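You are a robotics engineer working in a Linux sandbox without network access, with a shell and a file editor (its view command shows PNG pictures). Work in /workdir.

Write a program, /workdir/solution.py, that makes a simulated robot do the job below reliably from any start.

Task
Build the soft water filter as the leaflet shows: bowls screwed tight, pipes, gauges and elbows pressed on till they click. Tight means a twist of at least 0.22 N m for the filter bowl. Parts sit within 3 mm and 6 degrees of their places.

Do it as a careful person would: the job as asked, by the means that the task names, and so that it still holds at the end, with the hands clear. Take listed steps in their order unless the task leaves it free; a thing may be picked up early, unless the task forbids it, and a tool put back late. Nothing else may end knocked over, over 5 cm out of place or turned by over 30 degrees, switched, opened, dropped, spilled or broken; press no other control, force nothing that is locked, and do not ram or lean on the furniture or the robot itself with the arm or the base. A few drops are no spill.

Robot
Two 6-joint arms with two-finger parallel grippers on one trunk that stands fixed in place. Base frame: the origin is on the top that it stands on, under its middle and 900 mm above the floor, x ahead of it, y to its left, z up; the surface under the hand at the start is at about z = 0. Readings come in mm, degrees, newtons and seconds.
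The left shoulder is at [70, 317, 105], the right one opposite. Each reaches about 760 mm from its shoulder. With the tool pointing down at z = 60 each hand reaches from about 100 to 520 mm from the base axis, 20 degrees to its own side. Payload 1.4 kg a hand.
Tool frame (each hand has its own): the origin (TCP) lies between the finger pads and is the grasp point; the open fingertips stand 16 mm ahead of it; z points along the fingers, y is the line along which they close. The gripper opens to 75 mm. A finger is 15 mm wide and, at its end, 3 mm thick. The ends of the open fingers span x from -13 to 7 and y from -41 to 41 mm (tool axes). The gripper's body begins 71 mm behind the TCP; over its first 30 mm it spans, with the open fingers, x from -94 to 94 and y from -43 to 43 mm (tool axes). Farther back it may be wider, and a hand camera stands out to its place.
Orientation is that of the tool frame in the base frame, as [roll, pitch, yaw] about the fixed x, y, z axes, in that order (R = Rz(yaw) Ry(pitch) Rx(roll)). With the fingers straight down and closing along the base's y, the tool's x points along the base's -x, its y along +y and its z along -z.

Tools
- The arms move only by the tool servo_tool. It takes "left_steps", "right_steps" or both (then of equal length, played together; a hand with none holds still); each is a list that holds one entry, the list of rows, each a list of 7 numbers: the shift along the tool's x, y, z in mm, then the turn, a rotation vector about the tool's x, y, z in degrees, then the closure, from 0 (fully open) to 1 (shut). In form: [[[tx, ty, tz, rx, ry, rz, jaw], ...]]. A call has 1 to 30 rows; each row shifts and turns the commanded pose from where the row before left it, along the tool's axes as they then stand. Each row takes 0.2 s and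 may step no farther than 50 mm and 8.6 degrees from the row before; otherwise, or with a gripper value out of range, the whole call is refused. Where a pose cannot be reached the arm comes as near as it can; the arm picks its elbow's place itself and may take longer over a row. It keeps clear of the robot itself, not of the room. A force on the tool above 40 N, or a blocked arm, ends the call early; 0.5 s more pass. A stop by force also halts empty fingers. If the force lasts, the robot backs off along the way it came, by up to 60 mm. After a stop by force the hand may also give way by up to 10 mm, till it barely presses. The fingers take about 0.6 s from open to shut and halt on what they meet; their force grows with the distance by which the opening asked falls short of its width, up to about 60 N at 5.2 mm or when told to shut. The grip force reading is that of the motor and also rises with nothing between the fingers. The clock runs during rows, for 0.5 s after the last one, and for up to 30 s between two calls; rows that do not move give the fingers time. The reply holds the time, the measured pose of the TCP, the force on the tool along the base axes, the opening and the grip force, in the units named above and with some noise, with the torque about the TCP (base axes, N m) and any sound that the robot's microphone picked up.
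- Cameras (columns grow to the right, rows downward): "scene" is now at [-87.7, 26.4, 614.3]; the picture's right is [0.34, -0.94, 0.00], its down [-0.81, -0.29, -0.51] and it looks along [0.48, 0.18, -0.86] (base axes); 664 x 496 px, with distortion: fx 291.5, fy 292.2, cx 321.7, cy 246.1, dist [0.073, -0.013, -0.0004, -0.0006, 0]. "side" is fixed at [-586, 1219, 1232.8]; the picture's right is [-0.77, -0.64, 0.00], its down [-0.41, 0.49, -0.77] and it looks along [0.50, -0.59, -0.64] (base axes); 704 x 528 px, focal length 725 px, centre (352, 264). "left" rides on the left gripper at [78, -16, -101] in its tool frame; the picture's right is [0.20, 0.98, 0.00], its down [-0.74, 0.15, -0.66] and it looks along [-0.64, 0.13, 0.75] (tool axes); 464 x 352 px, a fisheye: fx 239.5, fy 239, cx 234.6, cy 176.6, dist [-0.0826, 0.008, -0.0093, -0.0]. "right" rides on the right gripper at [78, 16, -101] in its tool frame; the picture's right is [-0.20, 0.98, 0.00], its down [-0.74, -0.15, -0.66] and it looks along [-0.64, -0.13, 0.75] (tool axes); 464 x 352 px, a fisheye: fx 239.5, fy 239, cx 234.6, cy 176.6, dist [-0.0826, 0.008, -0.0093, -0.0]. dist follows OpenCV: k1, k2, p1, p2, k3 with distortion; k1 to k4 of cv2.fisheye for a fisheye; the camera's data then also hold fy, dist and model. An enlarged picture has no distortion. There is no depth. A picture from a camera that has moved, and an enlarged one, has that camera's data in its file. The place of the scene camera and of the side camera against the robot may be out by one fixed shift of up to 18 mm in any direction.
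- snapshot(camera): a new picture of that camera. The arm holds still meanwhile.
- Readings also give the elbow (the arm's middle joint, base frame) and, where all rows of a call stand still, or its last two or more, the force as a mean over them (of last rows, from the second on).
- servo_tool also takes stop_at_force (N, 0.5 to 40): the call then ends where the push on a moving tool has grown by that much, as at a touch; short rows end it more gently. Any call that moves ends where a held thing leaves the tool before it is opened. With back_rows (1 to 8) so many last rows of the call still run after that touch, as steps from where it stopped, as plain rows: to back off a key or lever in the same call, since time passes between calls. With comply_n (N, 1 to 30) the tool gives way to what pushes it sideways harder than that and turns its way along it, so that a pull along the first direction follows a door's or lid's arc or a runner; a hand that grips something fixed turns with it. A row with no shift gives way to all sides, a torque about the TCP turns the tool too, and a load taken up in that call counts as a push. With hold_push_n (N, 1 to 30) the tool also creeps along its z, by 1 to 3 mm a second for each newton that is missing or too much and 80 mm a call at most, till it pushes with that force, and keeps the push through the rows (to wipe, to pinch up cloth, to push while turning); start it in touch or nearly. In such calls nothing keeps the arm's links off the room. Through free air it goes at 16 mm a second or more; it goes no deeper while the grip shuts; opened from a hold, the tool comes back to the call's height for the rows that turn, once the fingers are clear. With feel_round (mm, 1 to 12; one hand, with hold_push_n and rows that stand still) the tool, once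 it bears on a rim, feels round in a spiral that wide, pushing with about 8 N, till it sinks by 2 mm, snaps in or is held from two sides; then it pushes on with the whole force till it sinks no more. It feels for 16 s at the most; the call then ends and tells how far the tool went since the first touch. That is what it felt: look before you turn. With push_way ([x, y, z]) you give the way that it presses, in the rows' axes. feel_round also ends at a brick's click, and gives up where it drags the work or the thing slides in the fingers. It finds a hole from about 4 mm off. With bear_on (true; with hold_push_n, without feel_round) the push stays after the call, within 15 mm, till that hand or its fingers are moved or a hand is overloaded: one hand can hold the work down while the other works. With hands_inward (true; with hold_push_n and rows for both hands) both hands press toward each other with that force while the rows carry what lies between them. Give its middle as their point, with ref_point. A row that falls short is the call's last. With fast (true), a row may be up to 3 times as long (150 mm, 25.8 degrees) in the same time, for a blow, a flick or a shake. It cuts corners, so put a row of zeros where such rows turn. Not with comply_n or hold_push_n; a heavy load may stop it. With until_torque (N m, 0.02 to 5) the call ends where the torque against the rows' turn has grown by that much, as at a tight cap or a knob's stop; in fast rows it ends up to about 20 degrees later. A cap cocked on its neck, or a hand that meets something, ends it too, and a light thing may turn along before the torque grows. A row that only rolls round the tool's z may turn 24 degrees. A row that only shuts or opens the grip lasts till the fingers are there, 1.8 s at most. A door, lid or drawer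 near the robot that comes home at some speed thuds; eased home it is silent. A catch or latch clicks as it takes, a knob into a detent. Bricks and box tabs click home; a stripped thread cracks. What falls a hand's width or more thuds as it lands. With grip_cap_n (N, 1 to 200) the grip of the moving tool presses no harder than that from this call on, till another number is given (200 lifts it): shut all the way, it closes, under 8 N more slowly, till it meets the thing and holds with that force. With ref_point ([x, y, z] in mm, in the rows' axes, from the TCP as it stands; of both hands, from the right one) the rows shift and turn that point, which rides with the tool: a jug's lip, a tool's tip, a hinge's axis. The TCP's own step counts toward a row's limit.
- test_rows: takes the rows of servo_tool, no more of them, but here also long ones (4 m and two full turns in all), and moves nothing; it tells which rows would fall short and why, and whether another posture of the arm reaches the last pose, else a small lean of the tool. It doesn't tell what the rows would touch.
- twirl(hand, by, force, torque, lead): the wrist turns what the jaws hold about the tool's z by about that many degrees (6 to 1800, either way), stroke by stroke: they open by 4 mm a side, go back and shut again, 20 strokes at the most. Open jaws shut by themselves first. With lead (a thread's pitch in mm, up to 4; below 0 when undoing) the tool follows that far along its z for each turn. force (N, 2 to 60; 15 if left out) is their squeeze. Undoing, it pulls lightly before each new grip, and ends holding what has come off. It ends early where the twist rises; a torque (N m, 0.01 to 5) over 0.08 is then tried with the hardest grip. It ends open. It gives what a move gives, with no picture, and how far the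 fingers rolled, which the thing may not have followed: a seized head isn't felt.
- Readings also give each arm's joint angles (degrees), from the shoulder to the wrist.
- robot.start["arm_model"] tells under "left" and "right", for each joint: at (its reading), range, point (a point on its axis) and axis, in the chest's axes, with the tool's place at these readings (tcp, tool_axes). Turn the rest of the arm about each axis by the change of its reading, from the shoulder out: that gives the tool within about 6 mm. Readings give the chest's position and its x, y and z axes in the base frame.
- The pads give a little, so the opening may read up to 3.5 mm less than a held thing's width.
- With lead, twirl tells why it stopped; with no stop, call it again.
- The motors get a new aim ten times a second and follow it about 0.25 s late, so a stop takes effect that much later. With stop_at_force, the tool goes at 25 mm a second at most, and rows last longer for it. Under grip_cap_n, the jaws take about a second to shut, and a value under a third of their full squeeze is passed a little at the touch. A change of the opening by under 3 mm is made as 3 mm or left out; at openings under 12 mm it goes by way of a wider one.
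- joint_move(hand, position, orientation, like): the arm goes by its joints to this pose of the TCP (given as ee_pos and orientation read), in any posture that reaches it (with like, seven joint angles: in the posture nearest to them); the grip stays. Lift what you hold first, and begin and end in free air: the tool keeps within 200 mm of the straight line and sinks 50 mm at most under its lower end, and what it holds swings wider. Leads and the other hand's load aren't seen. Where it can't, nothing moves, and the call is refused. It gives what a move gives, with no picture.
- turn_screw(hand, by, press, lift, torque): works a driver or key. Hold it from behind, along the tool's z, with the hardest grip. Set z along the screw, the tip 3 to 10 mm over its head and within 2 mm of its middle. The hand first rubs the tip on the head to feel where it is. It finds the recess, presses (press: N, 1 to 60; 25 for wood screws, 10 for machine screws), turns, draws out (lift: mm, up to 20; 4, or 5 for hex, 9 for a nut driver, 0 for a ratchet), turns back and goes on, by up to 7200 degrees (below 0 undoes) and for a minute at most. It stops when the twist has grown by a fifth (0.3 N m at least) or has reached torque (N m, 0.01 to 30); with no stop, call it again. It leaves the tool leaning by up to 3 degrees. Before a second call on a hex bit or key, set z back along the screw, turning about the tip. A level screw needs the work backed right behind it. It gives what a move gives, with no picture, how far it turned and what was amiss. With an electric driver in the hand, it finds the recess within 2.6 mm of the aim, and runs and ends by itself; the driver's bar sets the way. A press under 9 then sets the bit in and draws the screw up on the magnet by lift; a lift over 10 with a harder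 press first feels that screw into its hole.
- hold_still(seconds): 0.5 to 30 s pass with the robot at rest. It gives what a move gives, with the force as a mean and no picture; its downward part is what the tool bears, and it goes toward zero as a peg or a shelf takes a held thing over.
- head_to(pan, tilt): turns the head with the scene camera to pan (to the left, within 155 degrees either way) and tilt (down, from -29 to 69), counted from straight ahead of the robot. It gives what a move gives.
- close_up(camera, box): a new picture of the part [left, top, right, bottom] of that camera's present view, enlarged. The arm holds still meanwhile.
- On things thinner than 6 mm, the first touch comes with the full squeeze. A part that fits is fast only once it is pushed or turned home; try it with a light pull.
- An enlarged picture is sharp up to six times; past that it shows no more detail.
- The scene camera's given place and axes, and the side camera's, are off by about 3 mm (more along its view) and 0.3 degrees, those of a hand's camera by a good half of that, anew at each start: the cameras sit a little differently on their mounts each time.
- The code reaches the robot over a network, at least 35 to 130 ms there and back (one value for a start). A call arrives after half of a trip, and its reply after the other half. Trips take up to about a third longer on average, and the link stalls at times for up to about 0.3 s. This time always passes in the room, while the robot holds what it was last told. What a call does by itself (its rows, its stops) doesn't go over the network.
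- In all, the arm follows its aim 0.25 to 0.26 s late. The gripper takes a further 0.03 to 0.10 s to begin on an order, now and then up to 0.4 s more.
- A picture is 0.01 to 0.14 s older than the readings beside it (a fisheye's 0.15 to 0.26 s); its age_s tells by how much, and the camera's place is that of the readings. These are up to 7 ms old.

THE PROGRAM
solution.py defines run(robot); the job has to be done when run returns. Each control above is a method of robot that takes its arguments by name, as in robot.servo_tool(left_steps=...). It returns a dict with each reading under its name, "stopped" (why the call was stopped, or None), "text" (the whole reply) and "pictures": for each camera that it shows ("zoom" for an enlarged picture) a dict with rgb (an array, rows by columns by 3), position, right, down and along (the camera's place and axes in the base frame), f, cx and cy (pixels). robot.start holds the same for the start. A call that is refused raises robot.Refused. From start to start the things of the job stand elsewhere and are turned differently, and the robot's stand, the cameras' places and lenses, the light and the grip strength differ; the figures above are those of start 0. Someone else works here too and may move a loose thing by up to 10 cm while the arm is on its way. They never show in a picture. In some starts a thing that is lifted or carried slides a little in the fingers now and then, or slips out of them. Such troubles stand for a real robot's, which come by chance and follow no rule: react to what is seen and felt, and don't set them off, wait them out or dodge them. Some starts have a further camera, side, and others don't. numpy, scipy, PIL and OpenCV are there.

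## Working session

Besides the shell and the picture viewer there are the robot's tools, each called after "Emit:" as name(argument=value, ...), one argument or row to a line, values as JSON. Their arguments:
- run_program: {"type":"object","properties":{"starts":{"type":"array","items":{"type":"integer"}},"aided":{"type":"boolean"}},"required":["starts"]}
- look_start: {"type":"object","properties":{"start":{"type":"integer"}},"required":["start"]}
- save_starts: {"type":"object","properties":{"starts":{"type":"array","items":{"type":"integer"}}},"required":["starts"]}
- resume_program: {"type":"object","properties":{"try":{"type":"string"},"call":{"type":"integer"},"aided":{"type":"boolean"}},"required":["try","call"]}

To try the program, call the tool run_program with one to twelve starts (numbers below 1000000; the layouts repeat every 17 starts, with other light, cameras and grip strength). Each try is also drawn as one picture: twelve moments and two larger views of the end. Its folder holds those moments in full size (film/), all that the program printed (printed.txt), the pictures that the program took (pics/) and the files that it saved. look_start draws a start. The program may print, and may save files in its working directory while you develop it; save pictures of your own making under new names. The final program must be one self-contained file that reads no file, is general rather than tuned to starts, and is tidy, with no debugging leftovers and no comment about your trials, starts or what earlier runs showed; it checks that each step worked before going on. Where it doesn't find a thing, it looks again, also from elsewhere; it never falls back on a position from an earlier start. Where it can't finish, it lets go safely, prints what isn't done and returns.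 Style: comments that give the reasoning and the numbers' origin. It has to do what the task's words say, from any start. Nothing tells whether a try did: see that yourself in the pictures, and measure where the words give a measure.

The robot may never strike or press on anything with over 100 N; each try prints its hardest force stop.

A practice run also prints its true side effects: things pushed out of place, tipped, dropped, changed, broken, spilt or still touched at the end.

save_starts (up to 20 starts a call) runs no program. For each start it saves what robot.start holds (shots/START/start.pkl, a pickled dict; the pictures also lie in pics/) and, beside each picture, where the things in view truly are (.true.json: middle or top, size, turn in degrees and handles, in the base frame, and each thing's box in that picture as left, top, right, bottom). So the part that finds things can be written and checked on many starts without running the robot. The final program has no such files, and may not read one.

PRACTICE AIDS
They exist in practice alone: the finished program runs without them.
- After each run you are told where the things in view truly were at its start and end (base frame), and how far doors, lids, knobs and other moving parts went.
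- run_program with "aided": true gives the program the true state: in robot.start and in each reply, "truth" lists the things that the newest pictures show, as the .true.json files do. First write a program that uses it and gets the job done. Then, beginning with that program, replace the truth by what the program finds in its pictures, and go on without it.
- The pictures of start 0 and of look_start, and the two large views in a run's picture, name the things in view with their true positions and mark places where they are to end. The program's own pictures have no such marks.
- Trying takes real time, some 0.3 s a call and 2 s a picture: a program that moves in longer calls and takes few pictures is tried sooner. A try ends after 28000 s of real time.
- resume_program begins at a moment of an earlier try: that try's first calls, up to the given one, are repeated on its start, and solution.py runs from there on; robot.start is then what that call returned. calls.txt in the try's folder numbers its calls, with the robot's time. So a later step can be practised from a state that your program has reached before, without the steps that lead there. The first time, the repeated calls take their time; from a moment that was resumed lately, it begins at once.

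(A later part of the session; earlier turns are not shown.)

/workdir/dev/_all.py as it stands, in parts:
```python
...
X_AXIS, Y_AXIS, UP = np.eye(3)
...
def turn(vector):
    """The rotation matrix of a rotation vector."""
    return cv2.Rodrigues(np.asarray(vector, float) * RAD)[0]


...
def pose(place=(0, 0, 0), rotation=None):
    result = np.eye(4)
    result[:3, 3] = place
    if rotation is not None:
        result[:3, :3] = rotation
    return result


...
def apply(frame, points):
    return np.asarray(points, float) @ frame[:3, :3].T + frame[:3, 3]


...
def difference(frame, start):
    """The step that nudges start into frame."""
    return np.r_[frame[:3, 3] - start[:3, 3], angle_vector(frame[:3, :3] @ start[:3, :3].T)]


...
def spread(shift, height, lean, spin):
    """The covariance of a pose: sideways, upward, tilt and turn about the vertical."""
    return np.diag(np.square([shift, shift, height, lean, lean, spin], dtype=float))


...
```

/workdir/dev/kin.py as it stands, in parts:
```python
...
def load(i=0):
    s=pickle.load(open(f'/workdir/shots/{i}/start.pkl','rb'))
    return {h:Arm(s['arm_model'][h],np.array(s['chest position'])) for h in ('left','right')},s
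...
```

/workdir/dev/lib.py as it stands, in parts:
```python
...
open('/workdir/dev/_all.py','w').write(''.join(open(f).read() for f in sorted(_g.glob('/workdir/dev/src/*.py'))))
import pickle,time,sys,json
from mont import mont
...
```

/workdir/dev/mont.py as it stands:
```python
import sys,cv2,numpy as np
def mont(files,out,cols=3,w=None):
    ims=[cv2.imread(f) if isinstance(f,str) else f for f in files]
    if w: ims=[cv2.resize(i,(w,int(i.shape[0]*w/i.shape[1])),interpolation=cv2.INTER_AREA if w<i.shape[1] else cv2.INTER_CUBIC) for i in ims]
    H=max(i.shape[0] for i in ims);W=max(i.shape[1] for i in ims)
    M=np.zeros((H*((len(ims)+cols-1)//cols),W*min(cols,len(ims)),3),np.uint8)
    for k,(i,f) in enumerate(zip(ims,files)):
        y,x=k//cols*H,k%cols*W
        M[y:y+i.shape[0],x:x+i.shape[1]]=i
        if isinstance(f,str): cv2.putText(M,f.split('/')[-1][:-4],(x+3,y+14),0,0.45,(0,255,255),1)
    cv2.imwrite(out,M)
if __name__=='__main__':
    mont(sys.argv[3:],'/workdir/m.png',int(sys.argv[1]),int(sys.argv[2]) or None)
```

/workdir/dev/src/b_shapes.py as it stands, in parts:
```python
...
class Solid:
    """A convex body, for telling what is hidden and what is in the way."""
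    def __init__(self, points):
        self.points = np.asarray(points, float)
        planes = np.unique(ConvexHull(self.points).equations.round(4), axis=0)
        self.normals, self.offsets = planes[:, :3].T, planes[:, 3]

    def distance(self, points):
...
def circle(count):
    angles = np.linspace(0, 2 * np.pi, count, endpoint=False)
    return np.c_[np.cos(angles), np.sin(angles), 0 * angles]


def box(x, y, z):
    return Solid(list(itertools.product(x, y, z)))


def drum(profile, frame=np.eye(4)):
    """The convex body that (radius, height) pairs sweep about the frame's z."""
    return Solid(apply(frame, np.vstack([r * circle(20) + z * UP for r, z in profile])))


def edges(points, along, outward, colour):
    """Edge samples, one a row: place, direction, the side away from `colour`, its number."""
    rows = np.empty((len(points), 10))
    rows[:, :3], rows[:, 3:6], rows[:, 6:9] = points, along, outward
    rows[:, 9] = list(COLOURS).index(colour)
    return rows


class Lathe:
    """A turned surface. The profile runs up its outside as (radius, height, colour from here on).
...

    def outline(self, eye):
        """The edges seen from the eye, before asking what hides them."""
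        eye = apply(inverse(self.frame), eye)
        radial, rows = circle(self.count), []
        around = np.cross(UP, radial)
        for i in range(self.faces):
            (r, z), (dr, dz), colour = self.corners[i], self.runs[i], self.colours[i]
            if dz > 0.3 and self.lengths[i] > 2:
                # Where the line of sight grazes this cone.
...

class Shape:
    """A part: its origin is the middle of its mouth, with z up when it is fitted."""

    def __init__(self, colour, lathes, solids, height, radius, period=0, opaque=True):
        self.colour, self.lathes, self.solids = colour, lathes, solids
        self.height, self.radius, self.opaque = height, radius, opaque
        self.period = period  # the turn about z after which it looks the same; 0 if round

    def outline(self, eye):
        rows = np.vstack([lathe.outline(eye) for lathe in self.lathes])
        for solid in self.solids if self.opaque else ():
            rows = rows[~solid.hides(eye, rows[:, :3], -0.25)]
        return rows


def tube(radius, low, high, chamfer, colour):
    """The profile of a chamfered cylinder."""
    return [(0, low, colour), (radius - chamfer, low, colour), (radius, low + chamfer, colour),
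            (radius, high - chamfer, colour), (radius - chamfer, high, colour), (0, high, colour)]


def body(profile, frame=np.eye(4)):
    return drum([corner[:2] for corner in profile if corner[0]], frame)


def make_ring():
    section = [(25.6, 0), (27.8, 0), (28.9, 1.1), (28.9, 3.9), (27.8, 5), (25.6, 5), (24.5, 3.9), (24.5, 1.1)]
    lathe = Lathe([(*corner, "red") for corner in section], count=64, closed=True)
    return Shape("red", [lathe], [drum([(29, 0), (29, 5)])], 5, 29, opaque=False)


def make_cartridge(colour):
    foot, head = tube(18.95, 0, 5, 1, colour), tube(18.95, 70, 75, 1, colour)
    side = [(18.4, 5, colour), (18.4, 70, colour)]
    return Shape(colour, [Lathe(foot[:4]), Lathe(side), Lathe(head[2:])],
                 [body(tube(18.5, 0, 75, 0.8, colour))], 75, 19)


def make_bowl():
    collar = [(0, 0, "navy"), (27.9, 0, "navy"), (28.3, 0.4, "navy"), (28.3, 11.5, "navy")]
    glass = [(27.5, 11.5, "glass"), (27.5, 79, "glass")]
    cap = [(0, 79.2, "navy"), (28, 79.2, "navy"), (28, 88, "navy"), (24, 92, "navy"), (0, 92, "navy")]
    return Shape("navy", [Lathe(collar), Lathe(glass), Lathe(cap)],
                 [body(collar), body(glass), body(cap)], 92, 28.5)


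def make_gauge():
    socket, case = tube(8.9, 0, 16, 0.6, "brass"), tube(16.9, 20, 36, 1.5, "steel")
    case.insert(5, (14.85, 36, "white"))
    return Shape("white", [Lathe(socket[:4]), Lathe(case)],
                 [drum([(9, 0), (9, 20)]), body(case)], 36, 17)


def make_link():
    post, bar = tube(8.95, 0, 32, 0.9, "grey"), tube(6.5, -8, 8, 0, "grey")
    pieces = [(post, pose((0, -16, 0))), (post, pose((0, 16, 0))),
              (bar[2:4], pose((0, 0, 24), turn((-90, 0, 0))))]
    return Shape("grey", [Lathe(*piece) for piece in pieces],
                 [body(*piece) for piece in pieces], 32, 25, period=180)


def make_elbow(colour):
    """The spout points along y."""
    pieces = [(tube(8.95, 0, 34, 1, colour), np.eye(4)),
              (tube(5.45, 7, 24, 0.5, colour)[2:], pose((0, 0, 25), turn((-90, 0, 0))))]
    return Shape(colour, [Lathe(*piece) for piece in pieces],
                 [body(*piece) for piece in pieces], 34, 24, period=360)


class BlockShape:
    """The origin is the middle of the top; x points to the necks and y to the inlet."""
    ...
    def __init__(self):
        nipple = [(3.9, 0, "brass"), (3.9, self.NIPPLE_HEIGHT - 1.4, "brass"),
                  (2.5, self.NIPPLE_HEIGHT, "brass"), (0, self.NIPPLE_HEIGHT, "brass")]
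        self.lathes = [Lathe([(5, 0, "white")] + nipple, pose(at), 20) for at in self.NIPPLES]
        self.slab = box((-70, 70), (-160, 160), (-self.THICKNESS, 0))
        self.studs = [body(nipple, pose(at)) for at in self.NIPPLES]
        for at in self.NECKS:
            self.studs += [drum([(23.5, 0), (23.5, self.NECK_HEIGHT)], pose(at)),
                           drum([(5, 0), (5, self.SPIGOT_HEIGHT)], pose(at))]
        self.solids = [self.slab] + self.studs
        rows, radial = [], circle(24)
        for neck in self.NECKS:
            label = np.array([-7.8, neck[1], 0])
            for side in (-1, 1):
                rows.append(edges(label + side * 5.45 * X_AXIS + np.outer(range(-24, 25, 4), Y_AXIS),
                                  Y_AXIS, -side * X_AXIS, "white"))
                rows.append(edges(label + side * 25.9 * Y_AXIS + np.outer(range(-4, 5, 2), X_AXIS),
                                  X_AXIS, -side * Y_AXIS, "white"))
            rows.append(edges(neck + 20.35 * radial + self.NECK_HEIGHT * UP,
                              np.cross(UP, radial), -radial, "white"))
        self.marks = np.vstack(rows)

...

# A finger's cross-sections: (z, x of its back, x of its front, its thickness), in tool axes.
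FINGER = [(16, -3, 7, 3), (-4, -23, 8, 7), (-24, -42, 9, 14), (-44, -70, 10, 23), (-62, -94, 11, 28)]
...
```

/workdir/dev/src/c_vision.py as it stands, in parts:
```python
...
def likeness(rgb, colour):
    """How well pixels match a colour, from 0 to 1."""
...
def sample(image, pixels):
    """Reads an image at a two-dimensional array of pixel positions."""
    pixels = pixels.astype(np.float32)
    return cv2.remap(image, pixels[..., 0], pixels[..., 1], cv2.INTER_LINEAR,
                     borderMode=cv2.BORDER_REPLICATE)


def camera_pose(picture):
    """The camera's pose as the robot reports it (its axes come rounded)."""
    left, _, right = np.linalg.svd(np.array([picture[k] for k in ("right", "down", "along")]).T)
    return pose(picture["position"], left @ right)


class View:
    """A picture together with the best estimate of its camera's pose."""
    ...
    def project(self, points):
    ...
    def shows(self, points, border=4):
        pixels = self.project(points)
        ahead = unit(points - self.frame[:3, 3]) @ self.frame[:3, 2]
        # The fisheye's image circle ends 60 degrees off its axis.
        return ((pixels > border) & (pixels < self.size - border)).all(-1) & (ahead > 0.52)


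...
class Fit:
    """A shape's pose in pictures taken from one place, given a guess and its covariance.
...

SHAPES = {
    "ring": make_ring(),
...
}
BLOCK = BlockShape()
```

View /workdir/m.png

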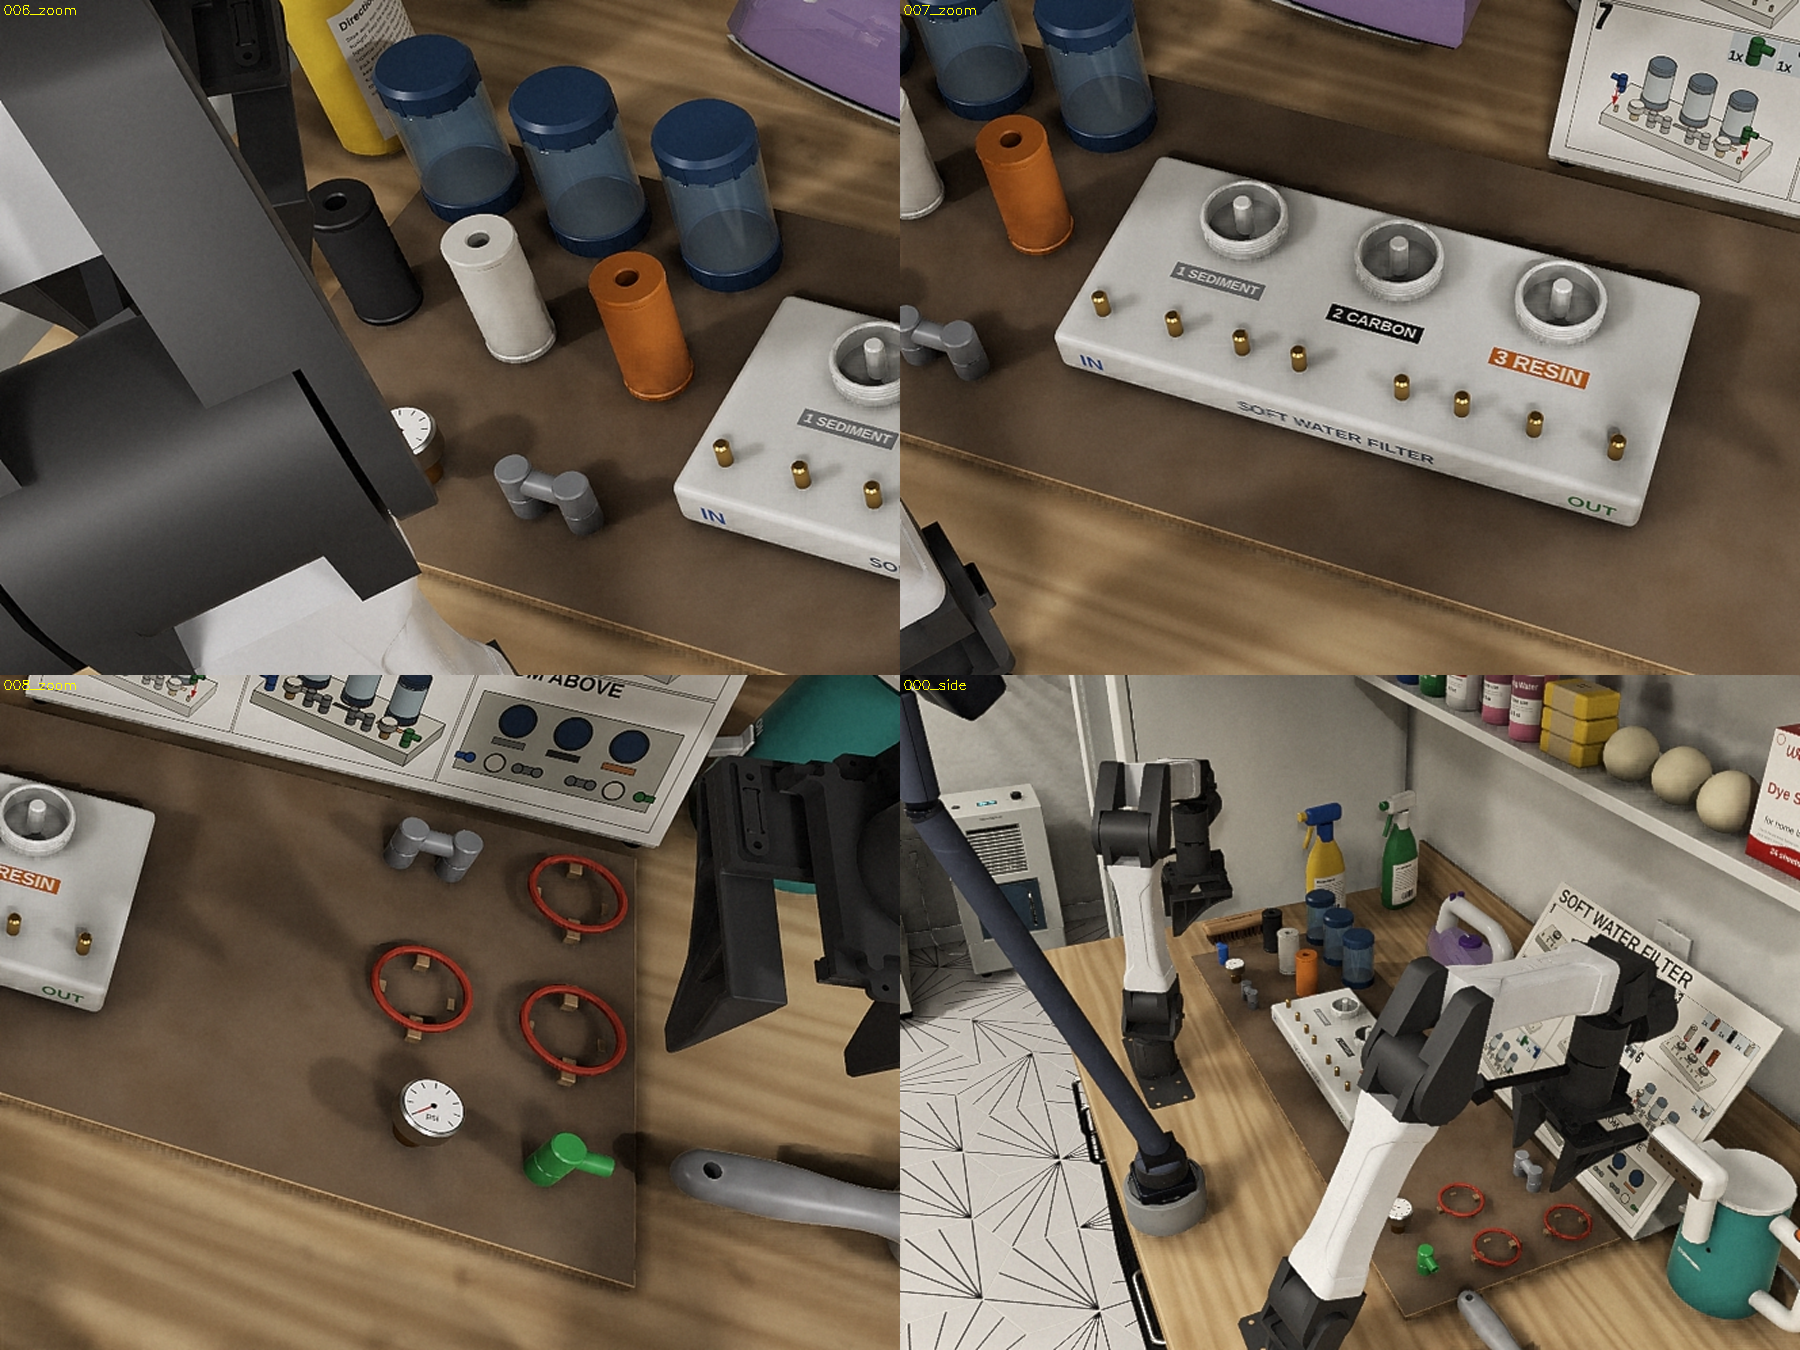

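```bash
cd /workdir/dev; python3 - <<'E'
s=open('src/b_shapes.py').read()
# Solid: surface points
s=s.replace('''        planes = np.unique(ConvexHull(self.points).equations.round(4), axis=0)
        self.normals, self.offsets = planes[:, :3].T, planes[:, 3]
''','''        self.hull = ConvexHull(self.points)
        planes = np.unique(self.hull.equations.round(4), axis=0)
        self.normals, self.offsets = planes[:, :3].T, planes[:, 3]

    def skin(self, spacing=5.0):
        """Points along the body's edges."""
        ends = self.points[self.hull.simplices[:, [[0, 1], [1, 2], [2, 0]]].reshape(-1, 2)]
        points = np.vstack([np.linspace(a, b, int(np.linalg.norm(b - a) / spacing) + 2) for a, b in ends])
        return points[np.unique((points // spacing), axis=0, return_index=True)[1]]
''')
a=s.index('class Shape:'); b=s.index('    def outline(self, eye):',a)
s=s[:a]+'''class Shape:
    """A part: its origin is the middle of its mouth, with z up when it is fitted.

    core: points that show the part's colour from wherever they are seen.
    period: the turn about z after which it looks the same, 0 if it is round.
    """

    def __init__(self, colour, lathes, solids, core, period=0, opaque=True):
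        self.colour, self.lathes, self.solids, self.core = colour, lathes, solids, core
        self.period, self.opaque = period, opaque
        self.skin = np.vstack([solid.skin() for solid in solids])
        self.corners = np.vstack([solid.points for solid in solids])
        self.height = self.corners[:, 2].max()
        self.middle = self.height / 2 * UP
        self.radius = np.linalg.norm(self.corners - self.middle, axis=1).max()

'''+s[b:]
s=s.replace('''[drum([(29, 0), (29, 5)])], 5, 29, opaque=False)''','''[drum([(29, 0), (29, 5)])], hoops(26.7, [2.5], 24), opaque=False)''')
s=s.replace('''[body(tube(18.5, 0, 75, 0.8, colour))], 75, 19)''','''[body(tube(18.5, 0, 75, 0.8, colour))], hoops(14, [4, 26, 49, 71]))''')
s=s.replace('''[body(collar), body(glass), body(cap)], 92, 28.5)''','''[body(collar), body(glass), body(cap)], np.vstack([hoops(23, [86], 12), hoops(10, [86])]))''')
s=s.replace('''[drum([(9, 0), (9, 20)]), body(case)], 36, 17)''','''[drum([(9, 0), (9, 20)]), body(case)], np.vstack([hoops(11, [36], 12), hoops(5, [36])]))''')
s=s.replace('''    return Shape("grey", [Lathe(*piece) for piece in pieces],
                 [body(*piece) for piece in pieces], 32, 25, period=180)''','''    core = np.vstack([hoops(6, [4, 16, 28], 4) + y * Y_AXIS for y in (-16, 16)] + [hoops(4, [24], 4)])
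    return Shape("grey", [Lathe(*piece) for piece in pieces], [body(*piece) for piece in pieces],
                 core, period=180)''')
s=s.replace('''    return Shape(colour, [Lathe(*piece) for piece in pieces],
                 [body(*piece) for piece in pieces], 34, 24, period=360)''','''    core = np.vstack([hoops(6, [4, 16, 30], 4)] + [hoops(2, [25], 3) + y * Y_AXIS for y in (15, 20)])
    return Shape(colour, [Lathe(*piece) for piece in pieces], [body(*piece) for piece in pieces],
                 core, period=360)''')
s=s.replace('''def make_ring():''','''def hoops(radius, heights, count=6):
    return np.vstack([radius * circle(count) + z * UP for z in heights])


def make_ring():''')
s=s.replace('''        self.solids = [self.slab] + self.studs
''','''        self.solids = [self.slab] + self.studs
        self.skin = np.vstack([solid.skin() for solid in self.solids])
        self.core = np.array(list(itertools.product((-60, -28, 60), range(-148, 149, 37), [0])), float)
''')
a=s.index('# A finger\'s cross-sections')
s=s[:a]+'''class Fingertips:
    """The outline of the open fingers as their own camera sees them, in tool axes."""

    def __init__(self):
        back, rows = np.arange(1.5, 24, 1.5), []  # distances from the tip
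        for mirror in np.array([(1, 1, 1), (1, -1, 1)]):
            inner = np.c_[-3 - 1.05 * back - 0.009 * back ** 2 * -1, 37.5 + 0 * back, 16 - back]
            outer = np.c_[7.5 + 0 * back, 39.87 + 0.18 * back, 16 - back]
            tip = np.array([(7, y, 15.7) for y in (38.2, 38.5, 38.8, 39.1)])
            rows += [edges(inner * mirror, (1, 0, 1), (-1, 0, 1), "black"),
                     edges(outer * mirror, mirror * (0, -0.18, 1), mirror * Y_AXIS, "black"),
                     edges(tip * mirror, Y_AXIS, UP, "black")]
        self.rows = np.vstack(rows)

    def outline(self, _eye):
        return self.rows


# A finger's cross-sections: (z, x of its back, x of its front, its thickness), in tool axes.
FINGER = [(16, -3, 7, 3), (-4, -23, 8, 7), (-24, -42, 9, 14), (-44, -70, 10, 23), (-62, -94, 11, 28)]
FINGER_SOLIDS = [Solid([(x, y, z) for z, back, front, thickness in pair
                        for x in (back, front) for y in (0, thickness)])
                 for pair in zip(FINGER, FINGER[1:])]
# The palm, the wrist's barrel, and the camera on its stalk, which stands to either side.
BODY_SOLIDS = [box((-94, 12), (-45, 45), (-100, -60)), box((-78, -10), (-34, 34), (-240, -100)),
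               box((-10, 70), (-24, 24), (-135, -105)), box((62, 96), (-32, 32), (-126, -88))]


def finger_frames(tool, opening):
    return [tool @ pose((0, side * opening / 2, 0), np.diag([1., side, 1])) for side in (1, -1)]


def hand_solids(tool, opening):
    """The gripper as (pose, solids) pairs."""
    return [(frame, FINGER_SOLIDS) for frame in finger_frames(tool, opening)] + [(tool, BODY_SOLIDS)]


def finger_solids(tool, opening):
    """What the hand's own camera sees of the gripper."""
    return hand_solids(tool, opening)[:2] + [(tool, BODY_SOLIDS[:1])]


'''
s=s.replace("-3 - 1.05 * back - 0.009 * back ** 2 * -1","-3 - 1.05 * back + 0.009 * back ** 2")
open('src/b_shapes.py','w').write(s)

s=open('src/c_vision.py').read()
a=s.index('    "red":'); b=s.index('}',a)
s=s[:a]+'''    "red": (1.0, 0.3, -0.3, 0.2, 25, 255),
    "orange": (0.53, 0.15, -0.76, 0.28, 45, 255),
    "brass": (0.38, 0.2, -0.6, 0.35, 20, 255),
    "green": (-0.7, 0.35, -0.64, 0.25, 25, 255),
    "blue": (-0.52, 0.35, 0.57, 0.2, 35, 255),
    "navy": (-0.33, 0.22, 0.33, 0.15, 12, 110),
    "glass": (0, 0.2, 0, 0.25, 30, 190),
    "white": (0.02, 0.07, -0.03, 0.09, 110, 255),
    "grey": (0, 0.05, 0.02, 0.07, 40, 160),
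    "black": (0.02, 0.12, -0.01, 0.12, 0, 45),
    "steel": (0.12, 0.2, -0.15, 0.25, 35, 255),
'''+s[b:]
s=s.replace('''SHAPES = {''','''class Ground:
    """A view laid onto level planes, so that a shape's colour can be sought everywhere at once."""

    def __init__(self, view, low, high, cell=2.0):
        self.view, self.cell, self.pixels, self.layers = view, cell, {}, {}
        self.grid = np.stack(np.meshgrid(np.arange(low[0], high[0], cell), np.arange(low[1], high[1], cell),
                                         [0], indexing="ij"), -1)[:, :, 0]
        self.image = cv2.GaussianBlur(view.image, (0, 0), 0.8)
        self.matches = {}

    def layer(self, height, colour):
        """The likeness to a colour of what is seen in line with each cell."""
        height = 3 * round(height / 3)
        if height not in self.pixels:
            points = self.grid + height * UP
            self.pixels[height] = self.view.project(points).astype(np.float32), self.view.shows(points, 1)
        if colour not in self.matches:
            self.matches[colour] = likeness(self.image, colour).astype(np.float32)
        if (height, colour) not in self.layers:
            pixels, shown = self.pixels[height]
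            self.layers[height, colour] = sample(self.matches[colour], pixels) * shown
        return self.layers[height, colour]

    def spots(self, shape, rests, size):
        """Poses at which the shape's core has its colour and the surroundings don't, best first.

        rests: its possible poses at x = y = 0. size: the width of the surroundings.
        """
        best, which = np.zeros(self.grid.shape[:2], np.float32), np.zeros(self.grid.shape[:2], int)
        for number, rest in enumerate(rests):
            score = sum(np.roll(self.layer(z, shape.colour), (-round(x / self.cell), -round(y / self.cell)), (0, 1))
                        for x, y, z in apply(rest, shape.core)) / len(shape.core)
            score = cv2.blur(score, (3, 3)) - 0.8 * cv2.blur(score, (int(size / self.cell),) * 2)
            which[score > best] = number
            best = np.maximum(best, score)
        apart = np.ones((int(size / self.cell / 4) * 2 + 1,) * 2)
        cells = np.argwhere((best == cv2.dilate(best, apart)) & (best > 0.22))
        cells = sorted(map(tuple, cells), key=lambda cell: -best[cell])
        return [pose(self.grid[cell]) @ rests[which[cell]] for cell in cells]


SHAPES = {''')
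s=s.replace("BLOCK = BlockShape()\n","BLOCK, FINGERTIPS = BlockShape(), Fingertips()\n\n")
open('src/c_vision.py','w').write(s)
E
cat > t9.py <<'E'
from lib import *
ims=[]
for st in range(17):
    S=pickle.load(open(f'/workdir/shots/{st}/start.pkl','rb')); p=S['pictures']['scene']; v=View(p,camera_pose(p)); t=time.time()
    T=[x for x in json.load(open(_g.glob(f'/workdir/shots/{st}/**/*scene*.true.json',recursive=True)[0])) if x['name']=='filter block'][0]
    G=Ground(v,(50,-600),(700,800),5); sp=G.spots(BLOCK,[pose((0,0,37),turn(a*UP)) for a in range(-90,90,6)],300)
    out=[]
    for g in sp[:5]:
        for flip in(0,180):
            f=Fit([v],BLOCK,g@pose(rotation=turn(flip*UP)),spread(10,8,.3,3)); out.append((round(f.quality,2),round(f.support,2),f))
    out.sort(key=lambda o:-o[0]); f=out[0][2]
    print(st,len(sp),[o[:2] for o in out[:3]],difference(f.frame,pose(T['centre'][:2]+[37],turn((T['yaw']+90)*UP))),'%.1fs'%(time.time()-t))
E
python3 t9.py | sed 's/np.float64//g'
```

```text
Traceback (most recent call last):
  File "/workdir/dev/t9.py", line 5, in <module>
    T=[x for x in json.load(open(_g.glob(f'/workdir/shots/{st}/**/*scene*.true.json',recursive=True)[0])) if x['name']=='filter block'][0]
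                                 ^^
NameError: name '_g' is not defined
```

```bash
cd /workdir/dev; sed -i 's/^import pickle,time,sys,json/import pickle,time,sys,json,glob/' lib.py; sed -i 's/_g.glob/glob.glob/' t9.py; python3 t9.py | sed 's/np.float64//g'
```

```text
Traceback (most recent call last):
  File "/workdir/dev/t9.py", line 5, in <module>
    T=[x for x in json.load(open(glob.glob(f'/workdir/shots/{st}/**/*scene*.true.json',recursive=True)[0])) if x['name']=='filter block'][0]
                                                                                                               ~^^^^^^^^
TypeError: string indices must be integers, not 'str'
```

```bash
cd /workdir/dev; cat >> lib.py <<'E'

def truth(st,cam='scene'):
    d=json.load(open(glob.glob(f'/workdir/shots/{st}/**/*{cam}*.true.json',recursive=True)[0])); return d if isinstance(d,list) else d['things']
E
sed -i "s/json.load(open(glob.glob(.*\[0\])) if/truth(st) if/" t9.py; python3 t9.py | sed 's/np.float64//g'
```

```text
0 11 [((0.74), (0.99)), ((0.29), (0.44)), ((0.26), (0.38))] [-5.9  7.8  3.7  0.1  0.2 -0.1] 2.0s
1 7 [((0.76), (0.99)), ((0.33), (0.4)), ((0.31), (0.48))] [ 1.9 -2.6  1.   0.   0.1 -0.1] 2.0s
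2 9 [((0.72), (0.97)), ((0.3), (0.4)), ((0.28), (0.43))] [10.7  3.1  1.8  0.   0.1 -0.1] 1.9s
3 10 [((0.72), (0.98)), ((0.33), (0.47)), ((0.27), (0.37))] [-3.8  6.8  0.1  0.   0.1  0.2] 1.9s
4 9 [((0.76), (0.97)), ((0.31), (0.46)), ((0.26), (0.39))] [-13.6  -1.6   8.2   0.2   0.2  -0. ] 2.0s
5 7 [((0.79), (0.99)), ((0.29), (0.48)), ((0.25), (0.34))] [3.9 6.3 7.8 0.1 0.1 0.1] 1.9s
6 7 [((0.78), (0.98)), ((0.29), (0.45)), ((0.27), (0.42))] [-2.6  7.5  2.   0.   0.2  0.1] 1.9s
7 8 [((0.78), (0.98)), ((0.33), (0.51)), ((0.26), (0.36))] [ 5.4 -6.   3.1  0.1  0.2  0.1] 1.9s
8 9 [((0.75), (0.99)), ((0.35), (0.53)), ((0.31), (0.47))] [3.2 7.1 7.6 0.1 0.1 0.1] 1.9s
9 8 [((0.79), (0.99)), ((0.35), (0.51)), ((0.25), (0.33))] [-2.5  4.6  2.9 -0.   0.1 -0.3] 2.0s
10 8 [((0.83), (0.99)), ((0.32), (0.47)), ((0.27), (0.39))] [ 4.2  9.   3.8  0.1  0.1 -0.3] 1.8s
11 13 [((0.52), (0.99)), ((0.27), (0.48)), ((0.23), (0.43))] [-0.5  9.9  3.8  0.1  0.2  0. ] 1.9s
12 9 [((0.71), (0.98)), ((0.35), (0.44)), ((0.27), (0.42))] [11.3  5.4  3.7  0.   0.1 -0.6] 1.8s
13 8 [((0.73), (0.99)), ((0.34), (0.42)), ((0.3), (0.48))] [ 8.3  6.   5.1  0.   0.1 -0.3] 1.8s
14 7 [((0.75), (0.98)), ((0.32), (0.4)), ((0.29), (0.44))] [14.   5.5 10.   0.   0.   0.2] 1.7s
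15 10 [((0.75), (0.98)), ((0.32), (0.46)), ((0.29), (0.36))] [12.6  9.   6.1  0.   0.   0.1] 1.7s
16 9 [((0.72), (0.98)), ((0.39), (0.48)), ((0.28), (0.42))] [  0.8 -11.3   8.5   0.   -0.    0.1] 1.6s
```

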